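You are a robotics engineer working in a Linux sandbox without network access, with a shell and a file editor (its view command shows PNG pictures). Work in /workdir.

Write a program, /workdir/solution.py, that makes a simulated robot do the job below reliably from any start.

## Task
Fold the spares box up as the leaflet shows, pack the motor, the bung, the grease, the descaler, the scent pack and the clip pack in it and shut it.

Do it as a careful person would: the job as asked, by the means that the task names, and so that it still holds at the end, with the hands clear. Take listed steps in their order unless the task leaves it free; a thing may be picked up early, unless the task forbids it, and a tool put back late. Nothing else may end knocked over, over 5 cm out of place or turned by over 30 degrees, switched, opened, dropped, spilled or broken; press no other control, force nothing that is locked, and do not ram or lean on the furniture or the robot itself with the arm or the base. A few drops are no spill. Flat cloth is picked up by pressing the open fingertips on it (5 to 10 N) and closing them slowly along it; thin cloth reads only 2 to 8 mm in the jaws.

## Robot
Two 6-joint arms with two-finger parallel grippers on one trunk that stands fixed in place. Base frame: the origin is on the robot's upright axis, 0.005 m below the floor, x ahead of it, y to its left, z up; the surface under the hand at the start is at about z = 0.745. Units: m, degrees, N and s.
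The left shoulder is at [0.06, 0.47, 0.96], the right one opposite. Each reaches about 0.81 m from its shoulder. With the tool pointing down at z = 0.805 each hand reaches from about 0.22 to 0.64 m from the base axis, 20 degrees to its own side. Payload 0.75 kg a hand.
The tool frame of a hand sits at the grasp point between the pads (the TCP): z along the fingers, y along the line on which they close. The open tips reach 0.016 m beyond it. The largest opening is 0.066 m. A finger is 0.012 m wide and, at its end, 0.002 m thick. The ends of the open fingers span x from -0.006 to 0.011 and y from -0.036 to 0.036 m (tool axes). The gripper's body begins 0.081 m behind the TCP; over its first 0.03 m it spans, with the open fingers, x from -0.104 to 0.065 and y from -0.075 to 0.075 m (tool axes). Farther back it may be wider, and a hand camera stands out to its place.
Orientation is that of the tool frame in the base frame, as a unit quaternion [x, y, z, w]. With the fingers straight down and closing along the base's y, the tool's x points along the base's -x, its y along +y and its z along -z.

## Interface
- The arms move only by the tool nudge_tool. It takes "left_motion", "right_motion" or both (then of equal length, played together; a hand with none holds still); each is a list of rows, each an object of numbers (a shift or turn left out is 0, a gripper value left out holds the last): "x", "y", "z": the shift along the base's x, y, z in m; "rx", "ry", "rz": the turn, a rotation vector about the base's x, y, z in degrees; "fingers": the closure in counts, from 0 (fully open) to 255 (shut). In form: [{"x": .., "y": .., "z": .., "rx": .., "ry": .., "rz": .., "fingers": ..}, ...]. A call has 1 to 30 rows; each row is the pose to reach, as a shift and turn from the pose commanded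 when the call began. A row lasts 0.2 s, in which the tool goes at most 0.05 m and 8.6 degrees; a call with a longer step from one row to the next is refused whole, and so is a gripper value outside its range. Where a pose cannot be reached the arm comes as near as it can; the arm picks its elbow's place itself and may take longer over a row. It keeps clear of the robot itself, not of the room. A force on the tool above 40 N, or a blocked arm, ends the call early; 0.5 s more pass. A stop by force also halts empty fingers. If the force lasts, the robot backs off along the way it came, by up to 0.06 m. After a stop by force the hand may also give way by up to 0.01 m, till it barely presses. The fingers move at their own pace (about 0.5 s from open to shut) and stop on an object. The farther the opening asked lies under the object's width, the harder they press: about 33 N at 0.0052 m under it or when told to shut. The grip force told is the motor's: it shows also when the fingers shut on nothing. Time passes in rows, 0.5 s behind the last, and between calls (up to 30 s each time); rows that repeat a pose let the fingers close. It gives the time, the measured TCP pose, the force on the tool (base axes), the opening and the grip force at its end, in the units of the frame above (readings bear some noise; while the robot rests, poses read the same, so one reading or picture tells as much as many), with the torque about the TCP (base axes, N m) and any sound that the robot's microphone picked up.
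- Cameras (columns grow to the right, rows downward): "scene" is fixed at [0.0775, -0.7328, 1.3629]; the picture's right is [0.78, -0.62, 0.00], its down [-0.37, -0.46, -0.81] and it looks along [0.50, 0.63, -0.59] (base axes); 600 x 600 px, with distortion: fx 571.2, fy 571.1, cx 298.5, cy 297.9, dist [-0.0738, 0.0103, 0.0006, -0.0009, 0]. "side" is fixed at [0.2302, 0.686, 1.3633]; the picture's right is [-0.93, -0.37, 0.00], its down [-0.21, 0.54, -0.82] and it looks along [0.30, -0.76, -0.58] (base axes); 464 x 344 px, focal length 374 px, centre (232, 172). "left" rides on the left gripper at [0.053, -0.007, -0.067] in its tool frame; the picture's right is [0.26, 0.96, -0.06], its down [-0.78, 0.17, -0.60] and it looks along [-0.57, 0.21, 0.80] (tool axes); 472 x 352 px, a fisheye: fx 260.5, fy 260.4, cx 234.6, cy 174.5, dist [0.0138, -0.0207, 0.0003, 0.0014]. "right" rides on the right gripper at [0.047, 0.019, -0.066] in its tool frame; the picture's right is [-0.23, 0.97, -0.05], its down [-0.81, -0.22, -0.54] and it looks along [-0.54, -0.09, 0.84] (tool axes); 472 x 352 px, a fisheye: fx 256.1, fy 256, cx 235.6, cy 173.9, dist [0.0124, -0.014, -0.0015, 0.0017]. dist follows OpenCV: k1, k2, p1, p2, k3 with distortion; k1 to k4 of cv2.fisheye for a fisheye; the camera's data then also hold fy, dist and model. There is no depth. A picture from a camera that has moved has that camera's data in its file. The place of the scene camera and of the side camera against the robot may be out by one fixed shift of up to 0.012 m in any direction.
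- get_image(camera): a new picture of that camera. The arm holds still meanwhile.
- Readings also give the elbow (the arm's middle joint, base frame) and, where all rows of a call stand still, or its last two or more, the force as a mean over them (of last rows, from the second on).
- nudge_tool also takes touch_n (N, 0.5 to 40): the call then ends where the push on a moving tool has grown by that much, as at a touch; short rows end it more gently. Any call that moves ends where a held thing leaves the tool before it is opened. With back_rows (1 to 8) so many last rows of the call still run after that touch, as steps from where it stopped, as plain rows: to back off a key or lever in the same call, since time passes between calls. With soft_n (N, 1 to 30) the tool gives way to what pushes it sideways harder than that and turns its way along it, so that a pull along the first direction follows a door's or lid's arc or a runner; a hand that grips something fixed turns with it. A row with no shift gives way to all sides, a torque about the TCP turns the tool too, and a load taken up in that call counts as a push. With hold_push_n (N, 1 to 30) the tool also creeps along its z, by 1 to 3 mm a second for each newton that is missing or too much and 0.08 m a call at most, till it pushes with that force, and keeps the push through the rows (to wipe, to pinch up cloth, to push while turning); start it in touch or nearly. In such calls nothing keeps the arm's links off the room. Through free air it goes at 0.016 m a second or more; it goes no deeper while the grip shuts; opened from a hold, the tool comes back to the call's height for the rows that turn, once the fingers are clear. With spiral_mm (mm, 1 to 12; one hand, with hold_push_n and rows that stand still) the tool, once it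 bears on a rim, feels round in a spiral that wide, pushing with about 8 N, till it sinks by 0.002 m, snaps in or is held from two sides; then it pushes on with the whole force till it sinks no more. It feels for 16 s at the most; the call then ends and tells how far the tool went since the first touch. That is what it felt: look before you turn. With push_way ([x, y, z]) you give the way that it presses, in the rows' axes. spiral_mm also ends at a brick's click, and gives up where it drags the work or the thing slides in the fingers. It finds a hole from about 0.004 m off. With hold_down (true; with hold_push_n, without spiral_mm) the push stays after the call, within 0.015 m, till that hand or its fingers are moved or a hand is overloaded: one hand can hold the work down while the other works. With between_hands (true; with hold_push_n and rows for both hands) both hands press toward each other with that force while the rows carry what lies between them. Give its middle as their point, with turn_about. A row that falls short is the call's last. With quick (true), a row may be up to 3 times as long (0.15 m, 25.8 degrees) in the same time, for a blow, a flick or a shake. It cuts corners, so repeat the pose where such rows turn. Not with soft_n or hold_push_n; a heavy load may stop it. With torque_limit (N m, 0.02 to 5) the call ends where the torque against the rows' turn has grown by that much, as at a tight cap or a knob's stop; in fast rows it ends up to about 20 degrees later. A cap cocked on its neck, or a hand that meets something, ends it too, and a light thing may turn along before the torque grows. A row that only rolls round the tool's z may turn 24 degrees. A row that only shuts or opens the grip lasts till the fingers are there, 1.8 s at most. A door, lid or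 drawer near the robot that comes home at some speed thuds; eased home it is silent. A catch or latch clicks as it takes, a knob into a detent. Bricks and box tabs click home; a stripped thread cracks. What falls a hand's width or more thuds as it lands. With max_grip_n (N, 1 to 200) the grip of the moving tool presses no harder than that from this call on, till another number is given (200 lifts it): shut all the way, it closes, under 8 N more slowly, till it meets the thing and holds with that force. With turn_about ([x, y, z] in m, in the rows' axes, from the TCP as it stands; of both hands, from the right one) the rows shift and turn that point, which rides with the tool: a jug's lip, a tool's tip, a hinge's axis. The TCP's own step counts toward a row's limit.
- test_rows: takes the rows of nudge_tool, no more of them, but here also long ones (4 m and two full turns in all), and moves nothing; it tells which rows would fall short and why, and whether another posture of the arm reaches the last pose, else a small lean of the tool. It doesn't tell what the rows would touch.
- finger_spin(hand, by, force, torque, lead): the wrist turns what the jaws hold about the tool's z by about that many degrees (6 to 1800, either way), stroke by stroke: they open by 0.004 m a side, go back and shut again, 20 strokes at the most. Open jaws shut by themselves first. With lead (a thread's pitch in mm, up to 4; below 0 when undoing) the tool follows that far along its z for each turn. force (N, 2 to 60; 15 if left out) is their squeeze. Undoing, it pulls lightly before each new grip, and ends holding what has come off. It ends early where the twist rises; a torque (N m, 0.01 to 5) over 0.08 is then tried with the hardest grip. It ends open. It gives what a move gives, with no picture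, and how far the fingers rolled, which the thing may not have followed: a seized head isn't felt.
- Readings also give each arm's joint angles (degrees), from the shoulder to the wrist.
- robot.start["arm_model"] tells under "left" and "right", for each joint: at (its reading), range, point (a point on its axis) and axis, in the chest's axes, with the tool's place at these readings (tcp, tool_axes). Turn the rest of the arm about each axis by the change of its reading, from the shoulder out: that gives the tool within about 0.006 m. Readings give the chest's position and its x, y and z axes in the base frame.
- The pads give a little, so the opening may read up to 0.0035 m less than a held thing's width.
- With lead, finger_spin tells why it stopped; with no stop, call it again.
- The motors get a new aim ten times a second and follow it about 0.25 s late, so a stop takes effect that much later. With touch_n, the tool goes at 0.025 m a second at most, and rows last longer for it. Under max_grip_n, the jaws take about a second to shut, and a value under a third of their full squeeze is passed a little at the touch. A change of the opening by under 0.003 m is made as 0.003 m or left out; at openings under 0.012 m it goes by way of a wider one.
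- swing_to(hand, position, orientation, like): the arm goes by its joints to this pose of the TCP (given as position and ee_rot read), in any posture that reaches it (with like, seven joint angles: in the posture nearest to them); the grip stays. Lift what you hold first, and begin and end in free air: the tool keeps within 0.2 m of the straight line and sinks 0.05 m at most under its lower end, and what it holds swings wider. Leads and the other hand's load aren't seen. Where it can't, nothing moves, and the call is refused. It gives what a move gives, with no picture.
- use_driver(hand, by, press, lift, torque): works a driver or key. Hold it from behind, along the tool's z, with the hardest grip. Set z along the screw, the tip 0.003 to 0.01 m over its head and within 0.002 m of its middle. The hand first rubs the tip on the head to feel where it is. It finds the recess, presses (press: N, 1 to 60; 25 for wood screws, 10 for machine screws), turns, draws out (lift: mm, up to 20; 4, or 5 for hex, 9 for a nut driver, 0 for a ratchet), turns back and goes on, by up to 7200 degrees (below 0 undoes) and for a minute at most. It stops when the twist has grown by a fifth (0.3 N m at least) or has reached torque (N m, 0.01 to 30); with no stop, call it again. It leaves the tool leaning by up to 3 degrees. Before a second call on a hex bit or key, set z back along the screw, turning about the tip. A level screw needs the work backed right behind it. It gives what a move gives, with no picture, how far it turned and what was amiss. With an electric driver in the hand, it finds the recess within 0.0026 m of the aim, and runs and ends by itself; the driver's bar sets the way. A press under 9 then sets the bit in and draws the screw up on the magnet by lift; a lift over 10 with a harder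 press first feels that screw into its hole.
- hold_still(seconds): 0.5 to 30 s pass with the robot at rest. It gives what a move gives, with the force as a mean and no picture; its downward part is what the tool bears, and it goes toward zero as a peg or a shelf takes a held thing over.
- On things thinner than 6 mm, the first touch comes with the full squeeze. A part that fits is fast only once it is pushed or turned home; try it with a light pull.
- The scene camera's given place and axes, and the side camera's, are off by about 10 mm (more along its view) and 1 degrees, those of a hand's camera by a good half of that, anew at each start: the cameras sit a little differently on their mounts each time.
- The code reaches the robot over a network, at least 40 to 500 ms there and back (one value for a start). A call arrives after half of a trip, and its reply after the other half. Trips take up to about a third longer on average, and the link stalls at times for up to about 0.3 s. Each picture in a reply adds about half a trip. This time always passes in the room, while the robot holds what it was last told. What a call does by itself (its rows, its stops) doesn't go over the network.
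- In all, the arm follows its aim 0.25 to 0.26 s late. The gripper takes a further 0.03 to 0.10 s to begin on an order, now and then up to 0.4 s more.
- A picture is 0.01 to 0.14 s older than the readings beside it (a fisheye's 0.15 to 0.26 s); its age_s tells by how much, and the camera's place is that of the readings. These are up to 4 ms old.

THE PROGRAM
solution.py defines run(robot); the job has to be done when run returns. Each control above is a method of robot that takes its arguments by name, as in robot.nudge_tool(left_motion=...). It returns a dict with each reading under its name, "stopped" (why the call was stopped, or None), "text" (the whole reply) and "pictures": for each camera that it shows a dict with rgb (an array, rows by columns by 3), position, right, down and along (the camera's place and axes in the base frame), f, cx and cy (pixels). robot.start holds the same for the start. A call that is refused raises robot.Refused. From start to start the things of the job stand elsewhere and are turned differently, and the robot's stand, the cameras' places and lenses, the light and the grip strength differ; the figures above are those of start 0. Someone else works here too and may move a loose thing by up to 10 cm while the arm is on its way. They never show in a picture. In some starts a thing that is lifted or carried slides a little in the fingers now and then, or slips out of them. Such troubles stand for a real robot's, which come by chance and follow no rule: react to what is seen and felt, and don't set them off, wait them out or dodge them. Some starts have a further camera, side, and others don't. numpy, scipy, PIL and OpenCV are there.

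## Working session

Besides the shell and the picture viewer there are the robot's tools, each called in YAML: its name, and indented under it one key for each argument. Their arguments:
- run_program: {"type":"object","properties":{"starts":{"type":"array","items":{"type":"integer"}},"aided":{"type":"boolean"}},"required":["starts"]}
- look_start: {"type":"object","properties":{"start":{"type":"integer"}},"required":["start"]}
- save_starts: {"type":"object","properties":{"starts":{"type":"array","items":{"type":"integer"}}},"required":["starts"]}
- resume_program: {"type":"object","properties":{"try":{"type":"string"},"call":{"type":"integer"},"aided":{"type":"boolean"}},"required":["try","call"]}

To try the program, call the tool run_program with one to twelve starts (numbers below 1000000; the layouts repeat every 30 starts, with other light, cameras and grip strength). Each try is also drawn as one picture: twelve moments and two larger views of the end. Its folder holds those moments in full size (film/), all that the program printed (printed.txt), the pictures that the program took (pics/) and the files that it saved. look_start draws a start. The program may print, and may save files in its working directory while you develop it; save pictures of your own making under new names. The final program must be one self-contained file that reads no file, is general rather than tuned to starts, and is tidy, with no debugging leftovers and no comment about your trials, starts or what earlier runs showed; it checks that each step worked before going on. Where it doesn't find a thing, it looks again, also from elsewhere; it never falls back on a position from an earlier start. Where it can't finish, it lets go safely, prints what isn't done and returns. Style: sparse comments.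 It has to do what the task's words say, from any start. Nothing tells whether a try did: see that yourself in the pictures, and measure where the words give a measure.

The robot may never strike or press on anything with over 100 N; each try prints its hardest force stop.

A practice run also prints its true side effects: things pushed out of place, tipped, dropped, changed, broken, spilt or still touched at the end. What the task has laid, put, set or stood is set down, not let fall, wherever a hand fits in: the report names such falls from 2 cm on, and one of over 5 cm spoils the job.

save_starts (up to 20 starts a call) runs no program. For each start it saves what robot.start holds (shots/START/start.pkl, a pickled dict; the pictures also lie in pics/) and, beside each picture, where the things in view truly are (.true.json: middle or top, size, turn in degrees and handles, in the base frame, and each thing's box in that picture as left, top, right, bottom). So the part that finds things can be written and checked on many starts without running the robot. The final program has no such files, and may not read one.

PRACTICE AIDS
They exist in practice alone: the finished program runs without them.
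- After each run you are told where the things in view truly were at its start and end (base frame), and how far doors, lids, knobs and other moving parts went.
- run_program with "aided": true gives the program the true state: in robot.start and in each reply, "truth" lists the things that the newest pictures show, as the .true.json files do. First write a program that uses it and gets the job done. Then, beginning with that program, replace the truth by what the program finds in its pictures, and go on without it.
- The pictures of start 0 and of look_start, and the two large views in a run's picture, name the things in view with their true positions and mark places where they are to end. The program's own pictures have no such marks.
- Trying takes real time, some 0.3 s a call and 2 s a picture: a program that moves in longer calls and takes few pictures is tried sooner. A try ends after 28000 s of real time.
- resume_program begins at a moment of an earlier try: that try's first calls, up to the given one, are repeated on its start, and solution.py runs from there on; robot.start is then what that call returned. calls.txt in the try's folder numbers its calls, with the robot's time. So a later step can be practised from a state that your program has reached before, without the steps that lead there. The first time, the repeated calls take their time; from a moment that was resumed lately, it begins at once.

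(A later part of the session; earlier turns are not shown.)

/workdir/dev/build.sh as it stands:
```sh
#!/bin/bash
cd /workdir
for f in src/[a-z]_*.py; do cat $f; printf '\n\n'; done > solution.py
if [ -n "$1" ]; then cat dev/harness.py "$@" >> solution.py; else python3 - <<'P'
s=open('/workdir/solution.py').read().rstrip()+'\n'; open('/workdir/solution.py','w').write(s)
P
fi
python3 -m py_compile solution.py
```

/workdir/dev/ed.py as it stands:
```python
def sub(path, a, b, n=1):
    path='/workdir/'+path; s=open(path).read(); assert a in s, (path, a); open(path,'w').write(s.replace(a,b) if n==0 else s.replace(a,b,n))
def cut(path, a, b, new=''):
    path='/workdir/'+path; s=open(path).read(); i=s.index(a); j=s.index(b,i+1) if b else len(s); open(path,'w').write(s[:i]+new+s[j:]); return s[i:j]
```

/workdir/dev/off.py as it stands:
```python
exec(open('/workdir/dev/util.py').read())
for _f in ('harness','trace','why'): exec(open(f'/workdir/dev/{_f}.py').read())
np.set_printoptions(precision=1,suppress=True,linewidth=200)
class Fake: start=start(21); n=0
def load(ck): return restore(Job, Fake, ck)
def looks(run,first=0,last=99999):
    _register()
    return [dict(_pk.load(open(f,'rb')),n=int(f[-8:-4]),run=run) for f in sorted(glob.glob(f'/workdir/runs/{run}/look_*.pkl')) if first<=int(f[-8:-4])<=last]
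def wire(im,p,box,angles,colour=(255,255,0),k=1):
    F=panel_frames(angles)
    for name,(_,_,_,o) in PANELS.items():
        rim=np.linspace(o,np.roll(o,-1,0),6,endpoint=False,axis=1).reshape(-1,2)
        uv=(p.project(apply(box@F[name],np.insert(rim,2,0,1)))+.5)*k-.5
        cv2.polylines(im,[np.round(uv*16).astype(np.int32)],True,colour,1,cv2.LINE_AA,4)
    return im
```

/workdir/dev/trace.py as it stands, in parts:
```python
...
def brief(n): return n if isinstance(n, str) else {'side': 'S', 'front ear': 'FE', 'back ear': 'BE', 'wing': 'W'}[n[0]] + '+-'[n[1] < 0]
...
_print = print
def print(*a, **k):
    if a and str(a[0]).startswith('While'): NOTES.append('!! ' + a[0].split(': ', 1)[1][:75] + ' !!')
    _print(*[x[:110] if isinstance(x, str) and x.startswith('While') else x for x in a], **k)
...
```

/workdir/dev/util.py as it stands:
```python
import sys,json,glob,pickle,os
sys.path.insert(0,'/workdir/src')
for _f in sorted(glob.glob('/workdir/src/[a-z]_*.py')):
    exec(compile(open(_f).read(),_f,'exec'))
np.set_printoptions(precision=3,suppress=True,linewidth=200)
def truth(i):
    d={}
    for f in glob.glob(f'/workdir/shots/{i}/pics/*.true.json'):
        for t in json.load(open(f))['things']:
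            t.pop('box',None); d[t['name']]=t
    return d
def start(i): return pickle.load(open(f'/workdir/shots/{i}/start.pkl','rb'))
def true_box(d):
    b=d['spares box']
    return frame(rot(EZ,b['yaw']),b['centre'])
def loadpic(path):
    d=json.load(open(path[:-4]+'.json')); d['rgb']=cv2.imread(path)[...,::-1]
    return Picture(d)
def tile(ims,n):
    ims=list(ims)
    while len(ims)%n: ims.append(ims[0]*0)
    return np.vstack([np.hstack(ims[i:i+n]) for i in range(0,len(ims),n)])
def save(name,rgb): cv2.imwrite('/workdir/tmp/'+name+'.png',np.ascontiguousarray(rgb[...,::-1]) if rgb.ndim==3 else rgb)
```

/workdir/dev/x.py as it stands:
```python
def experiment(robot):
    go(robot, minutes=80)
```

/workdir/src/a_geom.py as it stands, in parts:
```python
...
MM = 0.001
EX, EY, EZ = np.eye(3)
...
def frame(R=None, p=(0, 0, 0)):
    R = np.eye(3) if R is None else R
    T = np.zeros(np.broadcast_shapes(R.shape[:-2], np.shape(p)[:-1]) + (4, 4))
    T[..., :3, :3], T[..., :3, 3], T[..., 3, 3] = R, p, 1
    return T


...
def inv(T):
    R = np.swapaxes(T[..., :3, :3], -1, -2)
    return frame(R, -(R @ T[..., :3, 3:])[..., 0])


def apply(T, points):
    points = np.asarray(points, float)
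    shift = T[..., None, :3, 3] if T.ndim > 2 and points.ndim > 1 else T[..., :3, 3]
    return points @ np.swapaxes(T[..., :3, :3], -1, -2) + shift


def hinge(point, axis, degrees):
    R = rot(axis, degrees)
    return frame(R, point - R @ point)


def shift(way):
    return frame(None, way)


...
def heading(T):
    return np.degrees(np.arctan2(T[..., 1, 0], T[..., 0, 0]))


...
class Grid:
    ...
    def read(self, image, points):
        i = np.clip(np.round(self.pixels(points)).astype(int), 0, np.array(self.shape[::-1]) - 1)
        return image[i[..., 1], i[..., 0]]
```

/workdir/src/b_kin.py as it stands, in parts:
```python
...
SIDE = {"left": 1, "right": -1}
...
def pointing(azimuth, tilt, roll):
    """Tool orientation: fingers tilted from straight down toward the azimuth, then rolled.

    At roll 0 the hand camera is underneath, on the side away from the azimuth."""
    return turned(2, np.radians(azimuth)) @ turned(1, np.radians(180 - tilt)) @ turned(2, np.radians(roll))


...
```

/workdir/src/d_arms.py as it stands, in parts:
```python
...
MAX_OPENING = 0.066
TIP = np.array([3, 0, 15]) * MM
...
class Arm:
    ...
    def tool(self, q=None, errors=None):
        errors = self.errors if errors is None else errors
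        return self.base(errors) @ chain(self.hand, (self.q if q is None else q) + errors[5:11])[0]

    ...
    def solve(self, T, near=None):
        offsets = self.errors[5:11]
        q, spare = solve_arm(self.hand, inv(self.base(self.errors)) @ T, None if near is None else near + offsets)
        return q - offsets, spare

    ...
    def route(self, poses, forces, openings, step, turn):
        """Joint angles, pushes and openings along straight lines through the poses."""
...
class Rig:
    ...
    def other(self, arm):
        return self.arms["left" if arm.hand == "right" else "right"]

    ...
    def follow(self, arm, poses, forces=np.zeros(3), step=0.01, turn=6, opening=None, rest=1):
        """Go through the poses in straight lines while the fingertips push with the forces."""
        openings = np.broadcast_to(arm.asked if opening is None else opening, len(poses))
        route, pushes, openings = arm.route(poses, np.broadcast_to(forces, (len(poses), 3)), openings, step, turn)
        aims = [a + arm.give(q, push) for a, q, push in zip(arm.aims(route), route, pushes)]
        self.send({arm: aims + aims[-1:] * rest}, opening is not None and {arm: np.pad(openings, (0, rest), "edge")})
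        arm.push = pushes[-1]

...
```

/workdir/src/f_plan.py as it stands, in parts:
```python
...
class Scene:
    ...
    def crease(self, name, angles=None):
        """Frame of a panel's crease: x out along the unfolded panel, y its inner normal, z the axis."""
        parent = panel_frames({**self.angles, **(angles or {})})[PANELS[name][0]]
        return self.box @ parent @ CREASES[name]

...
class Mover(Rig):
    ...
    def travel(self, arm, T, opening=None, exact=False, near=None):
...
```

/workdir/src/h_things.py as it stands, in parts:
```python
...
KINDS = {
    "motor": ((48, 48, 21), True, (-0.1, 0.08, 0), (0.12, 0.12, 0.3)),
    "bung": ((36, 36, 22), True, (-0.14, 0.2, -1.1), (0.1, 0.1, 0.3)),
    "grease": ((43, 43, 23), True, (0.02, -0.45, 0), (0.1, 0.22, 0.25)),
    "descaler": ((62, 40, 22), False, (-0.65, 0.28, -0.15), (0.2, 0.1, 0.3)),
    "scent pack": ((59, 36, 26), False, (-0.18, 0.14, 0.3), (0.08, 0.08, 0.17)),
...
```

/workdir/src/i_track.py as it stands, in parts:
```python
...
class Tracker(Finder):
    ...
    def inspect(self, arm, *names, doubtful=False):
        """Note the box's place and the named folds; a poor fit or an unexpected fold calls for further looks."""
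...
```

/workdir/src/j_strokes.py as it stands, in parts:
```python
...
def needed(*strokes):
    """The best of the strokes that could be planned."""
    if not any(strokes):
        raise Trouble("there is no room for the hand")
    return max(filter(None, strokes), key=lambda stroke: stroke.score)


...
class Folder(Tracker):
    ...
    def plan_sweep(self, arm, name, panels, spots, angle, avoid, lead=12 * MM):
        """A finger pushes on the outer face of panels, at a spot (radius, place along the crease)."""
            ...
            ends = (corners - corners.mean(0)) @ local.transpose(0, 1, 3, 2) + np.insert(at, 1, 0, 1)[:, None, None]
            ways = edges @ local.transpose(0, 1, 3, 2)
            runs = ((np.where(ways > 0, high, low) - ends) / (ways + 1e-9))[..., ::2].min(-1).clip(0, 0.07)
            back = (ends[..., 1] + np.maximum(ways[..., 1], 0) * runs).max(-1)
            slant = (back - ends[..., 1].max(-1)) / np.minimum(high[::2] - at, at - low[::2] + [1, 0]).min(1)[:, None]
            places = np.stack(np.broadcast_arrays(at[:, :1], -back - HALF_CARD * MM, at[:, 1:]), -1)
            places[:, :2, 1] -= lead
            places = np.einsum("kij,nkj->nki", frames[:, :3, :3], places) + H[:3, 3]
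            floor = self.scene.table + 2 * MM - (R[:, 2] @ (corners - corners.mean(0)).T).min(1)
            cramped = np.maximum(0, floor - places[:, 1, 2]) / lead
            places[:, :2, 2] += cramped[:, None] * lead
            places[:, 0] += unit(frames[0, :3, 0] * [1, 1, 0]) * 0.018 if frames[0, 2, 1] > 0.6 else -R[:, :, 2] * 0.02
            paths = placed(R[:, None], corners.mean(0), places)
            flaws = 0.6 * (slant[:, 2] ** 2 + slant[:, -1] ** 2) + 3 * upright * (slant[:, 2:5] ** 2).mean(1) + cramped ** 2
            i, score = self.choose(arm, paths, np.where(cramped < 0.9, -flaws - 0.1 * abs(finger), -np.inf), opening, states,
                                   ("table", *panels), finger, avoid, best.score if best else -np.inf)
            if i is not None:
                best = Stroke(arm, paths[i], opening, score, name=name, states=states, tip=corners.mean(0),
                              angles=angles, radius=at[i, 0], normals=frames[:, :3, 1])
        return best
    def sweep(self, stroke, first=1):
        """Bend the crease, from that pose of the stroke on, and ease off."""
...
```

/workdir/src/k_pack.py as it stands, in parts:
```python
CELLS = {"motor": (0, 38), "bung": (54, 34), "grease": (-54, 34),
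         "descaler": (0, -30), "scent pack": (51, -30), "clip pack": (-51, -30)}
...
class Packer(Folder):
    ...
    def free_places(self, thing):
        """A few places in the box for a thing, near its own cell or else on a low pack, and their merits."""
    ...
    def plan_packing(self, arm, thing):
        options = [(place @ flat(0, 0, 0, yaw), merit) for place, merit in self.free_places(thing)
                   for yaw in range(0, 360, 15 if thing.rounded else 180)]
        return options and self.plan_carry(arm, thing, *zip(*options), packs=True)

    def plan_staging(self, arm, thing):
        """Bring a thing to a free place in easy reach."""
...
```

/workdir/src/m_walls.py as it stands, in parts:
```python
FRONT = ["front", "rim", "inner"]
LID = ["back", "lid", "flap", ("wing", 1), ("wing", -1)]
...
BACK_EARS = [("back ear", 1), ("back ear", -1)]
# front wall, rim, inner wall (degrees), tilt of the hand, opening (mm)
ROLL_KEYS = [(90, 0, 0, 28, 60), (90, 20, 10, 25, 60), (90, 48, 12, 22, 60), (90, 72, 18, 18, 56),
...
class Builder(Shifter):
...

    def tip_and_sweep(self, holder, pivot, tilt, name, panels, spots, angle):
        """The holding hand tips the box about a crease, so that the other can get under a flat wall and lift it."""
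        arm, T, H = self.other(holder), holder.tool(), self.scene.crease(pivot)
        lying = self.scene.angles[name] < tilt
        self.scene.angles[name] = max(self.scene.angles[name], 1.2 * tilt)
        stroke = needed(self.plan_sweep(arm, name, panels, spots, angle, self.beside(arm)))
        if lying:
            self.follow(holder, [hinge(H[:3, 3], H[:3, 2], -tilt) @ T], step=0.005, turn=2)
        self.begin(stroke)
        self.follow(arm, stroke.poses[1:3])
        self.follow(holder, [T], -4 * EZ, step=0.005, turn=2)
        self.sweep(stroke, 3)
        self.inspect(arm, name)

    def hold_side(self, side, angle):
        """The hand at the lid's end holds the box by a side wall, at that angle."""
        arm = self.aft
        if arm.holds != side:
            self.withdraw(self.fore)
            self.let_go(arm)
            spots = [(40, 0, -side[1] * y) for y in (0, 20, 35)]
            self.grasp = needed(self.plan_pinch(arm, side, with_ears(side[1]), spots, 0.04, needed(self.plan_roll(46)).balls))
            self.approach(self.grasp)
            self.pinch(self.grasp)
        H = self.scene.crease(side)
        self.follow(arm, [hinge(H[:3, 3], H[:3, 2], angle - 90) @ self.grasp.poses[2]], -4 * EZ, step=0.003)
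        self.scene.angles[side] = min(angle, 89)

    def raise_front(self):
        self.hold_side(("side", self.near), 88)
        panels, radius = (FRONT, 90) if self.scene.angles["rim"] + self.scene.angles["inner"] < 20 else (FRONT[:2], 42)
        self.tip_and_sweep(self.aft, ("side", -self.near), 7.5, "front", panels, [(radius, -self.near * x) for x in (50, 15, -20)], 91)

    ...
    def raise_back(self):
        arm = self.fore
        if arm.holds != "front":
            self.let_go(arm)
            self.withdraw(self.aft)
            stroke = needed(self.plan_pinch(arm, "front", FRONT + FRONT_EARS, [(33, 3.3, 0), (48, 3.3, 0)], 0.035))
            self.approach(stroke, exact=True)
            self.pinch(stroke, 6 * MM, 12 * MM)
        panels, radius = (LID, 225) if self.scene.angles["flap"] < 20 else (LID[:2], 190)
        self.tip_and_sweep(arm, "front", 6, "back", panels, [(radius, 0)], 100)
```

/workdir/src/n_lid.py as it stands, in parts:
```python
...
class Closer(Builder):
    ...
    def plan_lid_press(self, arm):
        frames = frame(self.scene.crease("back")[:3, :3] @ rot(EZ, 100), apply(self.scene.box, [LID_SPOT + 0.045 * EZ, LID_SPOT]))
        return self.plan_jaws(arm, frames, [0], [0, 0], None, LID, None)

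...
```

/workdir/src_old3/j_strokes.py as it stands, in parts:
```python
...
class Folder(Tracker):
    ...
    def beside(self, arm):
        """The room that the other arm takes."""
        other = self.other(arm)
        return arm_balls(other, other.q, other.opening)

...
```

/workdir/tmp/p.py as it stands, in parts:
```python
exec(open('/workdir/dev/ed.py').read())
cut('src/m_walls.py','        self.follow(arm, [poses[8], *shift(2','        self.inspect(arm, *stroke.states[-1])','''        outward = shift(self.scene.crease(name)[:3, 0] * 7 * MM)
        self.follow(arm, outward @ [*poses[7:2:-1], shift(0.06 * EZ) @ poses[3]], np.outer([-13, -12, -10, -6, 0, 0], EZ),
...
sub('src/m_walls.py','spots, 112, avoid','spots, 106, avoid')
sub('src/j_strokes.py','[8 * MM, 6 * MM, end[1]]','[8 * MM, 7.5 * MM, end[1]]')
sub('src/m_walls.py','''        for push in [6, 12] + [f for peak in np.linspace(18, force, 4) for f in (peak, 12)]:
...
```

```bash
cd /workdir && cat > tmp/e1.py <<'E'
exec(open('/workdir/dev/ed.py').read())
cut('src/m_walls.py','    def tip_and_sweep(','    def hold_side','''    def tip_and_sweep(self, holder, pivot, name, panels, spots, angle):
        """The holding hand tips the box about a crease, so that the other can get under a flat wall and lift it."""
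        arm, T, H = self.other(holder), holder.tool(), self.scene.crease(pivot)
        lying = self.scene.angles[name] < TIPPING
        self.scene.angles[name] = max(self.scene.angles[name], TIPPING + 1)
        stroke = needed(self.plan_sweep(arm, name, panels, spots, angle, self.beside(arm)))
        if lying:
            self.follow(holder, [hinge(H[:3, 3], H[:3, 2], -TIPPING) @ T], step=0.005, turn=2)
        self.travel(arm, shift(0.012 * EZ) @ stroke.poses[0], stroke.opening, exact=True, near=stroke.route[0])
        self.follow(arm, stroke.poses[:3], step=0.006)
        self.follow(holder, [T], -4 * EZ, step=0.005, turn=2)
        self.sweep(stroke, 3)
        self.inspect(arm, name)

''')
sub('src/m_walls.py','("side", -self.near), 7.5, "front"','("side", -self.near), "front"')
sub('src/m_walls.py','"front", 6, "back"','"front", "back"')
sub('src/m_walls.py','# front wall, rim, inner wall (degrees)','TIPPING = 8.5\n# front wall, rim, inner wall (degrees)')
sub('src/j_strokes.py','floor = self.scene.table + 2 * MM -','floor = self.scene.table + 3 * MM -')
sub('src/j_strokes.py','[1, 1, 0]) * 0.018 if','[1, 1, 0]) * 0.028 if')
E
python3 tmp/e1.py; dev/build.sh dev/trace.py dev/x.py; export OMP_NUM_THREADS=1; V=1 python3 dev/dry.py 14 6 2>&1 | grep -E "==|roll_front|lock_front|raise_|FAIL|cpu|drag|lid" | cut -c1-200; cat > tmp/q7.py <<'E'
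exec(open('/workdir/dev/off.py').read())
j=load('071_start66/ck_649.pkl'); j.scene.angles.update(back=88,lid=87,flap=89)
for a in j.arms.values():
    s=j.plan_lid_press(a); print(s.score,(inv(j.scene.box)@s.poses[1])[:3,2], apply(inv(j.scene.box)@s.poses,TIP)/MM)
j=load('071_start59/ck_624.pkl'); j.scene.angles['back']=9.5
s=j.plan_sweep(j.aft,'back',LID[:2],[(190,0)],100,j.beside(j.aft)); print(s.score,apply(inv(j.scene.box)@s.poses[:4],s.tip)/MM)
for run in sorted(glob.glob('runs/07[01]_*')):
    t=[l for l in open(run+'/trace.txt') if 'raise_front' in l]
    n=int(t[0].split()[0][1:]); j=load(f'{run[5:]}/ck_{n}.pkl'); j.scene.angles['front']=9.5
    s=j.plan_sweep(j.fore,'front',FRONT,[(90,-j.near*x) for x in (50,15,-20)],91,None); print(s and round(s.score,2),end=' ')
E
python3 tmp/q7.py
```

```text
== 14 x400/400 miss 1: set_asidemotor R-0.0 (-34,0,-0) 0.4s
raise_front L-0.4 (-90,30,0) 0.6s
roll_front L-0.5 (-90,35,180) R-0.1 (-90,0,-90) 0.5s
lock_front26 R-0.3 (65,60,-90) 0.2s
raise_back R-0.0 (90,0,-90) 0.6s
lift_lid L-1.0 (91,25,0) 0.2s
shut_lid L-0.4 (-108,34,-105) 0.4s
| 15 s cpu, 1174 s sim
== 6 x400/400 miss 5: set_asidemotor L-0.0 (116,8,180) 0.2s
raise_front L-0.4 (-90,20,-180) 0.8s
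roll_front L-0.5 (-90,35,180) R-0.1 (-90,0,-90) 0.4s
lock_front26 R-0.3 (65,60,-90) 0.2s
raise_back R-0.0 (90,0,-90) 0.5s
lift_lid L-1.0 (91,25,0) 0.3s
shut_lid L-0.4 (-108,34,-105) 0.4s
| 16 s cpu, 1277 s sim
-1.7851517151754093 [ 0.7  0.1 -0.7] [[  2.8 -55.7 102.7]
 [  2.8 -55.7  57.7]]
-0.005204433403703464 [ 0.   0.2 -1. ] [[ -0.  -55.2  99.5]
 [ -0.  -55.2  54.5]]Traceback (most recent call last):
  File "/workdir/tmp/q7.py", line 6, in <module>
    s=j.plan_sweep(j.aft,'back',LID[:2],[(190,0)],100,j.beside(j.aft)); print(s.score,apply(inv(j.scene.box)@s.poses[:4],s.tip)/MM)
                                                                              ^^^^^^^
AttributeError: 'NoneType' object has no attribute 'score'
```

```bash
cd /workdir && export OMP_NUM_THREADS=1; cat > tmp/q7.py <<'E'
exec(open('/workdir/dev/off.py').read())
j=load('071_start59/ck_624.pkl'); j.scene.angles['back']=9.5; print({brief(n):round(j.scene.angles[n]) for n in LID})
why(); j.scene.angles['lid']=0
for r in (190,197):
    s=j.plan_sweep(j.aft,'back',LID[:2],[(r,0)],100,j.beside(j.aft)); print(s and (s.score,apply(inv(j.scene.box)@s.poses[:4],s.tip)/MM))
why(False)
for run in sorted(glob.glob('runs/07[01]_*')):
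    t=[l for l in open(run+'/trace.txt') if 'raise_front' in l]
    n=int(t[0].split()[0][1:]); j=load(f'{run[5:]}/ck_{n}.pkl'); j.scene.angles['front']=9.5
    s=j.plan_sweep(j.fore,'front',FRONT,[(90,-j.near*x) for x in (50,15,-20)],91,None); print(s and round(s.score,2),end=' ')
E
python3 tmp/q7.py | cut -c1-150 | grep -v "step [4-9]"
```

```text
{'back': 10, 'lid': -3, 'flap': 72, 'W+': 1, 'W-': 57}
  why (np.int64(1516), np.float64(-3.1989839680629455)) merit -2.4 posture [2.1 2.  2.  2.7 2.7 2.5 2.3 2.1] [ -8.  36. 126. -81.  48.  52.]
     step 0 table ball 37 0.51
     step 1 table ball 37 0.51
     step 2 flap ball 23 0.44
     step 3 flap ball 21 0.6
  why (np.int64(2197), np.float64(-1.159000241598878)) merit -0.1 posture [1.4 1.4 1.5 2.1 2.4 2.  1.5 1.1] [ -32.   34.   83.  -72.   73. -154.]
     step 0 table ball 32 0.61
     step 1 table ball 38 0.61
     step 2 flap ball 21 0.34
     step 3 flap ball 21 0.67
  why (None, np.float64(-1.159000241598878)) merit -0.1 posture [0.8 0.8 0.9 0.9 0.9 1.1 1.6 1.6] [ -5.  54.  95. -59.  93.  64.]
     step 0 table ball 37 -0.66
     step 1 table ball 37 -0.66
     step 2 flap ball 6 0.14
(np.float64(-1.159000241598878), array([[  0. , 300. ,  13.5],
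       [  0. , 272. ,  13.5],
       [  0. , 270. ,  25.3],
       [  0. , 251.7,  84.8]]))
  why (np.int64(1532), np.float64(-3.083592503432527)) merit -1.4 posture [2.1 2.1 2.2 2.7 2.7 2.6 2.3 2.1] [ -7.  35. 126. -79.  49.  67.]
     step 2 flap ball 20 0.17
     step 3 flap ball 18 0.17
  why (np.int64(2177), np.float64(-0.7859983452851439)) merit -0.2 posture [1.9 1.9 2.1 2.  2.2 2.1 1.5 1.1] [-46.  14. 115.  44. -25.  44.]
     step 0 table ball 38 0.61
     step 1 table ball 38 0.61
     step 2 flap ball 20 0.52
     step 3 flap ball 18 0.64
  why (None, np.float64(-0.7859983452851439)) merit -0.1 posture [0.9 0.8 1.  0.8 0.8 1.1 1.5 1.6] [-11.  37.  98. -66.  96.  50.]
     step 0 table ball 37 -0.57
     step 1 table ball 37 -0.57
     step 2 flap ball 4 0.29
(np.float64(-0.7859983452851439), array([[  0. , 307. ,  14. ],
       [  0. , 279. ,  14. ],
       [  0. , 277. ,  25.9],
       [  0. , 258.3,  87.1]]))
-1.29 -0.74 -0.78 -0.74 -0.79 -0.76 -0.8 -0.79 -0.8 -0.74 -0.79 -0.91 -0.73 -0.78 
```

```bash
cd /workdir && cat > tmp/e1.py <<'E'
exec(open('/workdir/dev/ed.py').read())
sub('src/m_walls.py','''(LID[:2], 190)
''','''(LID[:2], 195)
        self.scene.angles["lid"] = 0
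''')
E
python3 tmp/e1.py; export OMP_NUM_THREADS=1; sed -n 1,12p src/h_things.py; cat > tmp/q8.py <<'E'
exec(open('/workdir/dev/off.py').read())
for run in sorted(glob.glob('runs/07[01]_*')+glob.glob('runs/068_*')):
    t=[l for l in open(run+'/trace.txt') if 'pack clip' in l]
    if not t: continue
    n=int(t[-1].split()[0][1:]); j=load(f'{run[5:]}/ck_{n}.pkl'); B=inv(j.scene.box)
    c=[x for x in j.scene.things if x.name=='clip pack'][0]
    print(run[5:],j.near,t[-1].split()[4],*['%s(%.0f,%.0f,%.0f)'%(x.name[:2],*(B@x.pose)[:2,3]/MM,heading(B@x.pose)%180) for x in j.scene.things if x.packed and x.name[:2] in('gr','de','mo')],c.size/MM,[((B@p)[:2,3].round(3)/MM).tolist()+[round(m,1)] for p,m in j.free_places(c) if m!=-4][:1])
E
python3 tmp/q8.py | sed 's/np.float64//g'
```

```text
# name: (usual size of the part to grip, round or not, tint against the card's, spread of that tint)
KINDS = {
    "motor": ((48, 48, 21), True, (-0.1, 0.08, 0), (0.12, 0.12, 0.3)),
    "bung": ((36, 36, 22), True, (-0.14, 0.2, -1.1), (0.1, 0.1, 0.3)),
    "grease": ((43, 43, 23), True, (0.02, -0.45, 0), (0.1, 0.22, 0.25)),
    "descaler": ((62, 40, 22), False, (-0.65, 0.28, -0.15), (0.2, 0.1, 0.3)),
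    "scent pack": ((59, 36, 26), False, (-0.18, 0.14, 0.3), (0.08, 0.08, 0.17)),
    "clip pack": ((52, 36, 18), False, (0.8, -0.2, -0.5), (0.25, 0.2, 0.3)),
}
STRONGEST_TINTS = (-0.7, -0.5, -1.2), (0.85, 0.33, 0.4)
THING_LEVEL = 17 * MM

068_start33 -1 L-1.4 mo(0,39,135) gr(-54,33,90) de(0,-30,90) [48.9 33.8 18. ] [[-50.99999999999999, -30.0, (-0.0)]]
068_start34 -1 R-1.4 mo(0,39,120) gr(-54,27,15) de(0,-30,90) [52. 36. 18.] [[-50.99999999999999, -33.0, (-0.1)]]
068_start35 -1 R-4.0 mo(1,40,60) gr(-54,27,45) de(0,-30,90) [55.1 38.2 18. ] [[-50.99999999999999, -33.0, (-0.2)]]
068_start38 -1 L-4.1 mo(0,39,75) gr(-57,27,90) de(0,-30,90) [55.1 38.2 18. ] [[-50.99999999999999, -33.0, (-0.1)]]
068_start40 -1 R-2.1 mo(0,39,75) gr(-54,27,105) de(0,-30,90) [55.1 38.2 18. ] [[-50.99999999999999, -33.0, (-0.2)]]
068_start43 -1 R-1.9 mo(1,39,150) gr(-54,33,150) de(0,-30,90) [55.1 38.2 18. ] [[-50.99999999999999, -30.0, (-0.0)]]
070_start44 -1 L-2.2 mo(0,39,75) gr(-54,27,135) de(0,-30,90) [55.1 38.2 18. ] [[-50.99999999999999, -33.0, (-0.3)]]
070_start48 -1 L-1.5 mo(-1,39,165) gr(-54,27,150) de(0,-30,90) [52. 36. 18.] [[-50.99999999999999, -33.0, (-0.2)]]
070_start49 -1 L-1.6 mo(0,39,150) gr(-54,27,15) de(0,-30,90) [52. 36. 18.] [[-50.99999999999999, -33.0, (-0.2)]]
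070_start50 -1 R-1.4 mo(0,39,75) gr(-54,33,45) de(0,-30,90) [52. 36. 18.] [[-50.99999999999999, -30.0, (-0.0)]]
070_start51 -1 R-2.1 mo(-1,39,105) gr(-54,27,165) de(0,-30,90) [55.1 38.2 18. ] [[-50.99999999999999, -33.0, (-0.3)]]
071_start52 -1 R-1.8 mo(0,39,0) gr(-54,27,15) de(0,-30,90) [55.1 38.2 18. ] [[-50.99999999999999, -33.0, (-0.3)]]
071_start54 -1 L-2.1 mo(-0,39,180) gr(-54,33,60) de(0,-30,90) [55.1 38.2 18. ] [[-50.99999999999999, -30.0, (-0.0)]]
071_start56 -1 L-4.0 mo(0,39,15) gr(-54,27,120) de(0,-30,90) [55.1 38.2 18. ] [[-50.99999999999999, -36.0, (-0.2)]]
071_start57 -1 L-1.6 mo(0,39,30) gr(-54,27,165) de(0,-30,90) [55.1 38.2 18. ] [[-50.99999999999999, -33.0, (-0.3)]]
071_start58 -1 L-1.5 mo(0,39,90) gr(-54,33,30) de(0,-30,90) [55.1 38.2 18. ] [[-50.99999999999999, -30.0, (-0.0)]]
071_start59 -1 L-4.0 mo(4,37,90) gr(-54,33,120) de(0,-33,90) [55.1 38.2 18. ] [[-50.99999999999999, -30.0, (-0.1)]]
071_start66 -1 R-1.5 mo(0,40,60) gr(-54,28,105) de(1,-29,90) [55.1 38.2 18. ] [[-50.99999999999999, -33.0, (-0.2)]]
071_start75 -1 R-4.0 mo(0,39,105) gr(-54,27,30) de(0,-30,90) [55.1 38.2 18. ] [[-50.99999999999999, -36.0, (-0.2)]]
```

```bash
cd /workdir && cat dev/pk.py; sed -n 12,151p src/h_things.py
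```

```text
import sys; specs=sys.argv[1:]; __name__='x'
exec(open('/workdir/dev/dry.py').read())
for spec in specs:
  for side in (-1,1):
    job=setup(spec); sc=job.scene; sc.angles.update({n:90 for n in PANELS if n not in LID+['bottom']}); sc.angles['back']=32
    for a in job.arms.values(): job.park(a)
    out=[]
    for t in list(sc.things):
        for o in sc.things:
            if not o.packed: o.pose=flat(2,0,sc.table,0)
        arm=job.arms['left' if side>0 else 'right']; t.pose=flat(.48,side*.5,sc.table,0)
        t0=time.time(); s=job.plan_packing(arm,t)
        if not s: out.append('NONE'); continue
        t.pose=s.poses[2]@inv(s.grip); t.packed=True; out.append('%.1f%s'%(s.score,(apply(inv(sc.box),t.pose[:3,3])/MM).round().astype(int)))
    print(spec,side,*out,'%.1fs'%(time.time()-t0))


def box_mask(picture, frames):
    """The pixels that the panels cover."""
    mask = np.zeros((picture.h, picture.w), np.uint8)
    for T, (_, _, _, outline) in zip(frames, PANELS.values()):
        rim = np.linspace(outline, np.roll(outline, -1, 0), 6, endpoint=False, axis=1).reshape(-1, 2)
        cv2.fillPoly(mask, [np.round(picture.project(rim @ T[:3, :2].T + T[:3, 3])).astype(np.int32)], 1)
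    return mask > 0


def footprint(size, rounded):
    corners = turned(2, np.arange(24) * np.pi / 12)[:, :2, 0] if rounded else np.array([(1, 1), (1, -1), (-1, -1), (-1, 1)])
    return corners * size[:2] / 2


def thing_mask(picture, thing):
    corners = [np.insert(footprint(thing.size, thing.rounded), 2, z, 1) for z in (0.3 * thing.size[2], thing.size[2])]
    return hull_mask((picture.h, picture.w), picture.project(apply(thing.pose, np.vstack(corners))))


def strangeness(picture, scene):
    """Per pixel, how unlike the table and the box it is; then its tint."""
    arm, tint = picture.arm, picture.tint
    local = background(tint[::4, ::4], arm.table, picture.clear[::4, ::4], 7)
    strange = unlike(tint, cv2.resize(local, (picture.w, picture.h)))
    shaded = arm.card + np.clip(tint[..., 2:] - arm.card[2], -0.6, 0.1) * np.float32([-0.3, 0.35, 1])
    strange = np.where(grown(box_mask(picture, posed(scene.box, scene.angles)), 3), np.minimum(strange, unlike(tint, shaded)), strange)
    return np.dstack([np.minimum(strange, 1), tint - arm.card]).astype(np.float32)


def match_shape(name, strange, grid, lean):
    """The best place for a kind of thing on a map that is seen along lean, and the cells that it covers."""
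    size, rounded = np.array(KINDS[name][0]) * MM, KINDS[name][1]
    half = int(0.055 / grid.cell)
    levels = np.array([size[2] * 0.7 * (name == "motor"), size[2]]) - THING_LEVEL
    votes = strange + 0.4 * blur(strange, 0.006 / grid.cell) - 0.68

    def rated(yaw, scale):
        rim = footprint(size * scale, rounded) @ rot(EZ, -yaw)[:2, :2] + np.multiply.outer(levels, lean)[:, None]
        fine = hull_mask((6 * half + 3,) * 2, rim.reshape(-1, 2) * 3 / grid.cell + 3 * half + 1)
        shape = cv2.resize(fine.astype(np.float32), (2 * half + 1,) * 2, interpolation=cv2.INTER_AREA)
        scores = cv2.filter2D(votes, -1, shape)
        return scores.max(), yaw, scale, np.unravel_index(scores.argmax(), scores.shape), rim.reshape(-1, 2)

    yaws = [0] if rounded else max(rated(yaw, 1)[:2] for yaw in range(0, 180, 12))[1] + np.arange(-6, 7, 2)
    _, yaw, scale, at, rim = max((rated(yaw, scale) for yaw in yaws for scale in (0.94, 1, 1.06)), key=lambda r: r[0])
    return Thing(name, flat(*grid.xy[at], 0, yaw), size * [scale, scale, 1], rounded), hull_mask(grid.shape, grid.pixels(grid.xy[at] + rim))


def spot_things(names, top, grid, allowed, lean):
    """Those of the named things that a map of strangeness, tints and what was seen shows."""
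    strange, radius = np.clip(top[..., 0] / 0.1 - 1, 0, 1) * top[..., 4], round(0.066 / grid.cell)
    blobs = blur(strange, 0.014 / grid.cell) - 0.8 * blur(strange, 0.035 / grid.cell)
    crests = np.argwhere((blobs == ndimage.maximum_filter(blobs, 0.04 // grid.cell)) & (blobs > 0.18) & allowed)
    found = []
    for j, i in sorted(crests, key=lambda c: -blobs[tuple(c)])[:20]:
        patch = Grid(grid.xy[j, i] - radius * grid.cell, grid.xy[j, i] + (radius + 0.5) * grid.cell, grid.cell)
        near = np.dstack([sample(layer.copy(), grid.pixels(patch.xy)) for layer in np.moveaxis(top, 2, 0)])
        out, seen = np.linalg.norm(patch.xy - grid.xy[j, i], axis=-1), near[..., 4] > 0.9
        level = np.clip(0.55 * np.median(near[out < 0.014, 0]), 0.13, 0.4)
        own = np.where(seen, np.clip(1.5 * near[..., 0] / level - 1, 0, 1), 0.4) * np.clip(5.5 - out / 0.011, 0, 1)
        found.append([])
        for name in names:
            thing, shape = match_shape(name, own.astype(np.float32), patch, lean)
            core, ring = grown(shape, -round(0.005 / grid.cell)) & seen, grown(shape, round(0.012 / grid.cell)) & ~shape
            tint = np.clip(np.median(near[core, 1:4], 0), *STRONGEST_TINTS) if core.any() else np.full(3, 9)
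            off = (tint - KINDS[name][2]) / KINDS[name][3]
            thing.score, thing.shown = own[shape].mean() - own[ring].mean() - 0.03 * off @ off, seen[shape].mean()
            found[-1].append(thing)
    if not found:
        return []
    rows, columns = linear_sum_assignment([[max(t.score, 0.2) for t in row] for row in found], maximize=True)
    things = [found[r][c] for r, c in zip(rows, columns) if found[r][c].score > 0.2]
    return [t for t in things if not any(apart(t.pose, other.pose)[0] < 0.025 and other.score > t.score for other in things)]


class Finder(Surveyor):
    """Finds the things that are to be packed."""

    def spot(self, names, pictures, grid, lean=(0, 0)):
        scene = self.scene
        points = grid.points(scene.table + THING_LEVEL)
        top, weight = mosaic(pictures, [strangeness(p, scene) for p in pictures], points)
        inland = TABLE_GRID.read(scene.inland, grid.xy + np.multiply(lean, THING_LEVEL))
        seen = (weight > 0.05) & (inland > 5 * MM)
        known = list(scene.blocks) + [thing for thing in scene.things if thing.name not in names]
        allowed = (scene.gaps(points, np.zeros(1), only=known) > 5 * MM) & (inland > 0.025)
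        things = spot_things(names, np.dstack([top, seen]), grid, allowed, lean)
        for thing in things:
            on_card = scene.gaps(thing.pose[None, :3, 3] + EZ * scene.box[2, 3], np.zeros(1), only=PANELS)[0] < 0
            thing.pose[2, 3] = scene.table + 2 * HALF_CARD * MM * on_card
        return things

    def find_things(self, pictures):
        """Find the things that are not yet packed, with more pictures as long as one is missing."""
        packed = [thing for thing in self.scene.things if thing.packed]
        names = [name for name in KINDS if name not in [thing.name for thing in packed]]
        for _ in range(3):
            self.scene.things = packed + self.spot(names, pictures, TABLE_GRID)
            if sum(thing.packed or thing.score > 0.35 for thing in self.scene.things) == len(KINDS):
                return
            pictures = [self.develop(p) for p in self.overview(thorough=True)]

    def check_thing(self, arm, thing):
        """Look closely at a thing and note where it is; false if it is not there or not wholly in view."""
        for _ in range(2):
            centre = thing.pose[:3, 3] + EZ * THING_LEVEL
            picture = self.develop(self.view(arm, centre, 0.2, lambda sights: -8 * sights[:, 2]))
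            way = centre - picture.pose[:3, 3]
            names = [t.name for t in self.scene.things if t is thing or not t.packed and apart(t.pose, thing.pose)[0] < 0.16]
            seen = self.spot(names, [picture], Grid(centre[:2] - 0.15, centre[:2] + 0.15, 1.5 * MM), -way[:2] / way[2])
            seen = [t for t in seen if t.name == thing.name]
            if not seen:
                return False
            moved = apart(seen[0].pose, thing.pose)[0]
            thing.pose, thing.size = seen[0].pose, seen[0].size
            if moved < 0.025 and seen[0].shown > 0.8:
                return True
        return False

    def survey(self, pictures):
        if not self.find_blank(pictures) and not self.find_blank(self.overview(thorough=True)):
            raise Trouble("the flat box was not found")
        pictures = self.calibrate_arms() + self.overview()
        for arm in self.arms.values():
            self.learn_colours(arm, [p for p in pictures if p.arm is arm])
        self.map_table([self.develop(p) for p in pictures])
        self.find_things(pictures)

    def still_there(self, arm, thing):
        """Whether the open hand's camera shows the thing at its place."""
        picture = self.develop(self.look(arm))
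        seen = grown(thing_mask(picture, thing), -2) & (picture.clear > 0)
        return seen.sum() < 200 or (strangeness(picture, self.scene)[seen, 0] > 0.12).mean() > 0.5

    def search(self):
        for arm in self.arms.values():
            self.let_go(arm)
        self.find_things([self.develop(p) for p in self.overview()])
```

```bash
cd /workdir && dev/build.sh dev/trace.py dev/x.py; export OMP_NUM_THREADS=1; cat > dev/pk2.py <<'E'
exec(open('/workdir/dev/off.py').read())
def trial(order,cells,runs):
    CELLS.update(cells); rows=[]
    for run in runs:
        t=[int(l.split()[0][1:]) for l in open(run+'/trace.txt') if ' pack ' in l or 'turn_panel' in l]
        j=load(f'{run[5:]}/ck_{t[0]}.pkl'); sizes={x.name:x.size for x in load(f'{run[5:]}/ck_{t[-1]}.pkl').scene.things}
        for a in j.arms.values(): a.q=a.solve(frame(pointing(-81*SIDE[a.hand],25,0),[.35,SIDE[a.hand]*.35,.99]))[0]; a.opening=MAX_OPENING
        out=[]
        for name in order:
            x=[x for x in j.scene.things if x.name.startswith(name)][0]; x.size=sizes[x.name]; arm=j.arms['left' if x.pose[1,3]>0 else 'right']
            s=j.plan_packing(arm,x); m=''
            if not s or s.score<-2.6 and not x.staged:
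                s=j.plan_staging(arm,x); x.pose=s.poses[2]@inv(s.grip); s=j.plan_packing(arm,x); m='*'
            x.pose=s.poses[2]@inv(s.grip); x.packed=True; out.append('%s%s%.1f'%(m,arm.hand[0],s.score)+('(%.0f)'%((inv(j.scene.box)@x.pose)[0,3]/MM) if not x.rounded else ''))
        print(run[-2:],*out)
RUNS=['runs/'+r for r in '068_start35 068_start38 068_start40 070_start44 070_start51 071_start56 071_start59 071_start75'.split()]
if __name__=='__main__':
    trial('mo bu gr sc cl de'.split(),{},RUNS); print()
    trial('mo bu gr sc cl de'.split(),{'scent pack':(54,-30),'clip pack':(-54,-30)},RUNS)
E
python3 dev/pk2.py
```

```text
35 l-0.1 r-0.4 l-0.4 l-0.5(51) r-0.0(-51) r-2.0(0)
38 r-0.1 l-0.2 r-0.2 r-0.0(51) l-0.7(-51) *l-2.9(0)
40 l-0.0 l-0.2 r-2.5 l-0.7(45) r-0.4(-45) *r-4.0(-45)
44 r-0.1 l-0.2 r-0.8 r-0.4(45) l-0.6(-42) *l-4.0(-42)
51 l-0.0 l-0.1 r-0.6 *r-0.3(45) r-0.4(-42) l-4.0(-42)
56 r-0.1 l-0.1 r-0.7 r-0.5(45) l-0.8(-42) l-4.0(-42)
59 l-0.0 r-0.5 l-0.3 r-0.3(51) l-0.0(-51) r-1.6(0)
75 r-0.2 r-0.5 l-1.2 l-0.7(45) r-0.5(-42) l-4.0(-42)

35 l-0.1 r-0.4 l-0.4 l-0.5(54) r-0.0(-54) r-0.9(0)
38 r-0.1 l-0.2 r-0.2 r-0.0(54) l-0.7(-54) l-2.2(0)
40 l-0.0 l-0.2 r-2.5 l-0.9(42) r-0.7(-36) *r-4.0(-36)
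44 r-0.1 l-0.2 r-0.8 r-0.7(54) l-0.8(-45) *l-3.0(3)
51 l-0.0 l-0.1 r-0.6 *r-0.5(48) r-0.6(-45) l-4.0(-45)
56 r-0.1 l-0.1 r-0.7 r-0.7(39) l-0.9(-33) l-4.0(-33)
59 l-0.0 r-0.5 l-0.3 r-0.3(54) l-0.0(-54) r-0.7(0)
75 r-0.2 r-0.5 l-1.2 l-0.9(42) r-0.6(-45) l-4.0(-45)
```

```bash
cd /workdir && export OMP_NUM_THREADS=1; cat > tmp/q9.py <<'E'
__name__='x'
exec(open('/workdir/dev/pk2.py').read())
import io, contextlib, re
N={k[:2]:k for k in KINDS}
def V(spec,runs=RUNS):
    parts=[p.split(':') for p in spec.split()]
    f=io.StringIO()
    with contextlib.redirect_stdout(f):
        try: trial([p[0] for p in parts],{N[p[0]]:eval(p[1]) for p in parts},runs)
        except Exception as e: _print('ERR')
    sc=[[float(x) for x in re.findall(r'[lr](-?\d\.\d)',l)] for l in f.getvalue().splitlines()]
    if 'ERR' in f.getvalue(): _print(spec,'ERR'); return
    _print(spec,'| worst',np.min(sc,0),'mean',np.mean(sc,0),'staged',f.getvalue().count('*'),flush=True)
for s in sys.argv[1:]: V(s)
E
time python3 tmp/q9.py "mo:0,38 bu:54,34 gr:-54,34 de:0,-30 sc:51,-30 cl:-51,-30" \
"bu:56,34 gr:-56,34 de:0,40 sc:51,-30 cl:-51,-30 mo:0,-30" \
"mo:-54,34 gr:56,34 cl:3,40 sc:46,-30 de:-46,-30 bu:0,-30" \
"bu:56,34 gr:56,-30 mo:-54,34 sc:-48,-30 de:4,-30 cl:3,40" \
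"bu:56,34 gr:56,-30 mo:-54,34 de:4,-30 cl:3,40 sc:-48,-30" \
"de:4,-30 cl:3,40 sc:-48,-30 bu:54,34 gr:54,-30 mo:-50,34" \
"cl:0,-30 de:-50,-30 sc:48,-30 mo:0,38 bu:54,34 gr:-54,34" \
"mo:0,38 bu:54,34 gr:-54,34 cl:0,-30 de:-51,-30 sc:48,-30" \
"cl:0,40 de:-46,-30 sc:46,-30 mo:-52,34 gr:52,34 bu:0,-30"
```

```text
mo:0,38 bu:54,34 gr:-54,34 de:0,-30 sc:51,-30 cl:-51,-30 | worst [-0.2 -0.5 -2.5 -1.3 -1.5 -4. ] mean [-0.1 -0.3 -0.8 -0.3 -1.  -2.3] staged 4
bu:56,34 gr:-56,34 de:0,40 sc:51,-30 cl:-51,-30 mo:0,-30 | worst [-0.4 -1.2 -1.6 -0.9 -0.7 -4. ] mean [-0.3 -0.5 -0.8 -0.7 -0.5 -3. ] staged 5
mo:-54,34 gr:56,34 cl:3,40 sc:46,-30 de:-46,-30 bu:0,-30 | worst [-1.4 -1.  -2.2 -1.4 -1.7 -4. ] mean [-0.6 -0.3 -1.5 -0.8 -0.8 -1.4] staged 3
bu:56,34 gr:56,-30 mo:-54,34 sc:-48,-30 de:4,-30 cl:3,40 | worst [-0.4 -1.  -1.4 -0.5 -3.2 -4.1] mean [-0.3 -0.5 -0.6 -0.3 -2.4 -4. ] staged 11
bu:56,34 gr:56,-30 mo:-54,34 de:4,-30 cl:3,40 sc:-48,-30 | worst [-0.4 -1.  -1.4 -1.4 -2.9 -3.4] mean [-0.3 -0.5 -0.6 -0.6 -1.7 -1.8] staged 4
de:4,-30 cl:3,40 sc:-48,-30 bu:54,34 gr:54,-30 mo:-50,34 | worst [-1.4 -1.3 -0.6 -0.4 -2.3 -1.6] mean [-0.3 -0.6 -0.2 -0.2 -0.9 -0.9] staged 1
cl:0,-30 de:-50,-30 sc:48,-30 mo:0,38 bu:54,34 gr:-54,34 | worst [-1.5 -2.3 -1.  -0.2 -1.1 -2.4] mean [-0.3 -1.2 -0.6 -0.1 -0.5 -1.2] staged 3
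mo:0,38 bu:54,34 gr:-54,34 cl:0,-30 de:-51,-30 sc:48,-30 | worst [-0.2 -0.5 -2.5 -1.5 -2.9 -1. ] mean [-0.1 -0.3 -0.8 -0.3 -1.5 -0.6] staged 1
cl:0,40 de:-46,-30 sc:46,-30 mo:-52,34 gr:52,34 bu:0,-30 | worst [-1.1 -1.1 -0.8 -2.  -2.1 -4. ] mean [-0.5 -0.4 -0.4 -1.1 -0.9 -1.4] staged 3
real	2m41.432s
user	2m24.669s
sys	0m16.274s
```

```bash
cd /workdir && export OMP_NUM_THREADS=1; time python3 tmp/q9.py "mo:54,34 bu:3,0 gr:3,48 de:-48,33 sc:48,-33 cl:-45,-36" \
"mo:3,0 bu:12,51 gr:57,33 de:-48,36 sc:48,-36 cl:-45,-33" \
"mo:-51,36 bu:0,-3 gr:3,45 de:51,33 sc:-45,-33 cl:45,-36" \
"mo:0,0 bu:-12,51 gr:-57,33 de:48,36 sc:-48,-36 cl:45,-33" \
"mo:6,45 bu:57,39 gr:57,-12 de:-48,33 sc:12,-27 cl:-45,-36" \
"mo:9,45 bu:60,36 gr:57,-42 de:-48,33 sc:12,-18 cl:-45,-36" \
"mo:0,42 bu:54,36 gr:-54,36 de:3,-18 sc:51,-36 cl:-48,-39" \
"mo:0,42 bu:54,39 gr:-54,39 de:6,-33 sc:54,-24 cl:-48,-24" \
"mo:0,39 bu:54,34 gr:-54,34 de:51,-30 sc:3,-30 cl:-48,-30" \
"mo:0,39 bu:54,34 gr:-54,34 de:-54,-30 sc:-6,-30 cl:45,-30" 
```

```text
mo:54,34 bu:3,0 gr:3,48 de:-48,33 sc:48,-33 cl:-45,-36 | worst [-0.7 -0.1 -2.  -3.  -1.  -4. ] mean [-0.3 -0.  -0.8 -1.9 -0.7 -2.5] staged 7
mo:3,0 bu:12,51 gr:57,33 de:-48,36 sc:48,-36 cl:-45,-33 | worst [-0.1 -0.3 -2.3 -1.5 -4.2 -4. ] mean [-0.  -0.1 -1.  -0.8 -1.9 -1.2] staged 3
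mo:-51,36 bu:0,-3 gr:3,45 de:51,33 sc:-45,-33 cl:45,-36 ERR
mo:0,0 bu:-12,51 gr:-57,33 de:48,36 sc:-48,-36 cl:45,-33 | worst [-0.1 -0.3 -2.5 -4.6 -4.8 -4.1] mean [-0.  -0.1 -0.9 -2.1 -1.1 -2.5] staged 7
mo:6,45 bu:57,39 gr:57,-12 de:-48,33 sc:12,-27 cl:-45,-36 | worst [-0.2 -0.9 -1.2 -1.4 -1.2 -4. ] mean [-0.1 -0.5 -0.5 -0.9 -0.7 -2.8] staged 6
mo:9,45 bu:60,36 gr:57,-42 de:-48,33 sc:12,-18 cl:-45,-36 | worst [-0.2 -1.  -1.7 -1.3 -2.2 -4. ] mean [-0.1 -0.5 -0.9 -0.7 -1.2 -2.5] staged 5
mo:0,42 bu:54,36 gr:-54,36 de:3,-18 sc:51,-36 cl:-48,-39 | worst [-0.1 -0.6 -2.5 -1.5 -1.8 -2.1] mean [-0.1 -0.3 -0.9 -0.6 -1.3 -1.1] staged 1
mo:0,42 bu:54,39 gr:-54,39 de:6,-33 sc:54,-24 cl:-48,-24 | worst [-0.1 -0.6 -2.5 -1.5 -3.2 -2.2] mean [-0.1 -0.4 -1.  -0.3 -1.9 -1. ] staged 2
mo:0,39 bu:54,34 gr:-54,34 de:51,-30 sc:3,-30 cl:-48,-30 | worst [-0.1 -0.5 -2.5 -3.2 -1.4 -4.4] mean [-0.1 -0.3 -0.8 -1.3 -0.8 -3.7] staged 9
mo:0,39 bu:54,34 gr:-54,34 de:-54,-30 sc:-6,-30 cl:45,-30 | worst [-0.1 -0.5 -2.5 -1.2 -1.  -4.1] mean [-0.1 -0.3 -0.8 -0.7 -0.7 -3.7] staged 8
real	2m30.699s
user	2m14.600s
sys	0m15.864s
```

```bash
cd /workdir && export OMP_NUM_THREADS=1; sed -i 's/^for s in sys.argv\[1:\]: V(s)/ALL=[r for r in sorted(glob.glob("runs\/07[01]_*")+glob.glob("runs\/068_*")) if "pack clip" in open(r+"\/trace.txt").read()]\nfor s in sys.argv[1:]: V(s,ALL)/' tmp/q9.py; time python3 tmp/q9.py "mo:0,42 bu:54,36 gr:-54,36 de:3,-18 sc:51,-36 cl:-48,-39" \
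"mo:0,48 bu:54,36 gr:-54,36 de:0,-12 sc:48,-39 cl:-48,-39" \
"mo:6,48 bu:57,36 gr:-48,36 de:0,-15 sc:48,-36 cl:-48,-36" \
"mo:6,45 bu:57,39 gr:-48,39 de:0,-36 sc:48,-15 cl:-48,-15" \
"mo:6,45 bu:57,36 gr:-48,36 de:0,-18 sc:48,-36 cl:-51,-36" 
```

```text
mo:0,42 bu:54,36 gr:-54,36 de:3,-18 sc:51,-36 cl:-48,-39 | worst [-0.7 -2.1 -2.5 -1.5 -6.7 -5.9] mean [-0.1 -0.3 -0.7 -0.6 -1.8 -1.2] staged 7
mo:0,48 bu:54,36 gr:-54,36 de:0,-12 sc:48,-39 cl:-48,-39 | worst [-0.7 -2.  -2.5 -1.5 -6.5 -5.8] mean [-0.3 -0.3 -0.7 -0.7 -1.6 -2.3] staged 12
mo:6,48 bu:57,36 gr:-48,36 de:0,-15 sc:48,-36 cl:-48,-36 | worst [-0.7 -2.2 -1.9 -1.5 -6.5 -5.8] mean [-0.3 -0.4 -0.5 -0.6 -1.8 -1.7] staged 10
mo:6,45 bu:57,39 gr:-48,39 de:0,-36 sc:48,-15 cl:-48,-15 | worst [-0.6 -2.1 -2.2 -1.4 -6.2 -5.6] mean [-0.2 -0.5 -0.6 -0.3 -1.6 -2.1] staged 12
mo:6,45 bu:57,36 gr:-48,36 de:0,-18 sc:48,-36 cl:-51,-36 | worst [-0.6 -2.2 -1.9 -1.4 -6.5 -5.8] mean [-0.2 -0.4 -0.5 -0.5 -1.8 -1.7] staged 10
real	3m7.074s
user	2m48.045s
sys	0m18.873s
```

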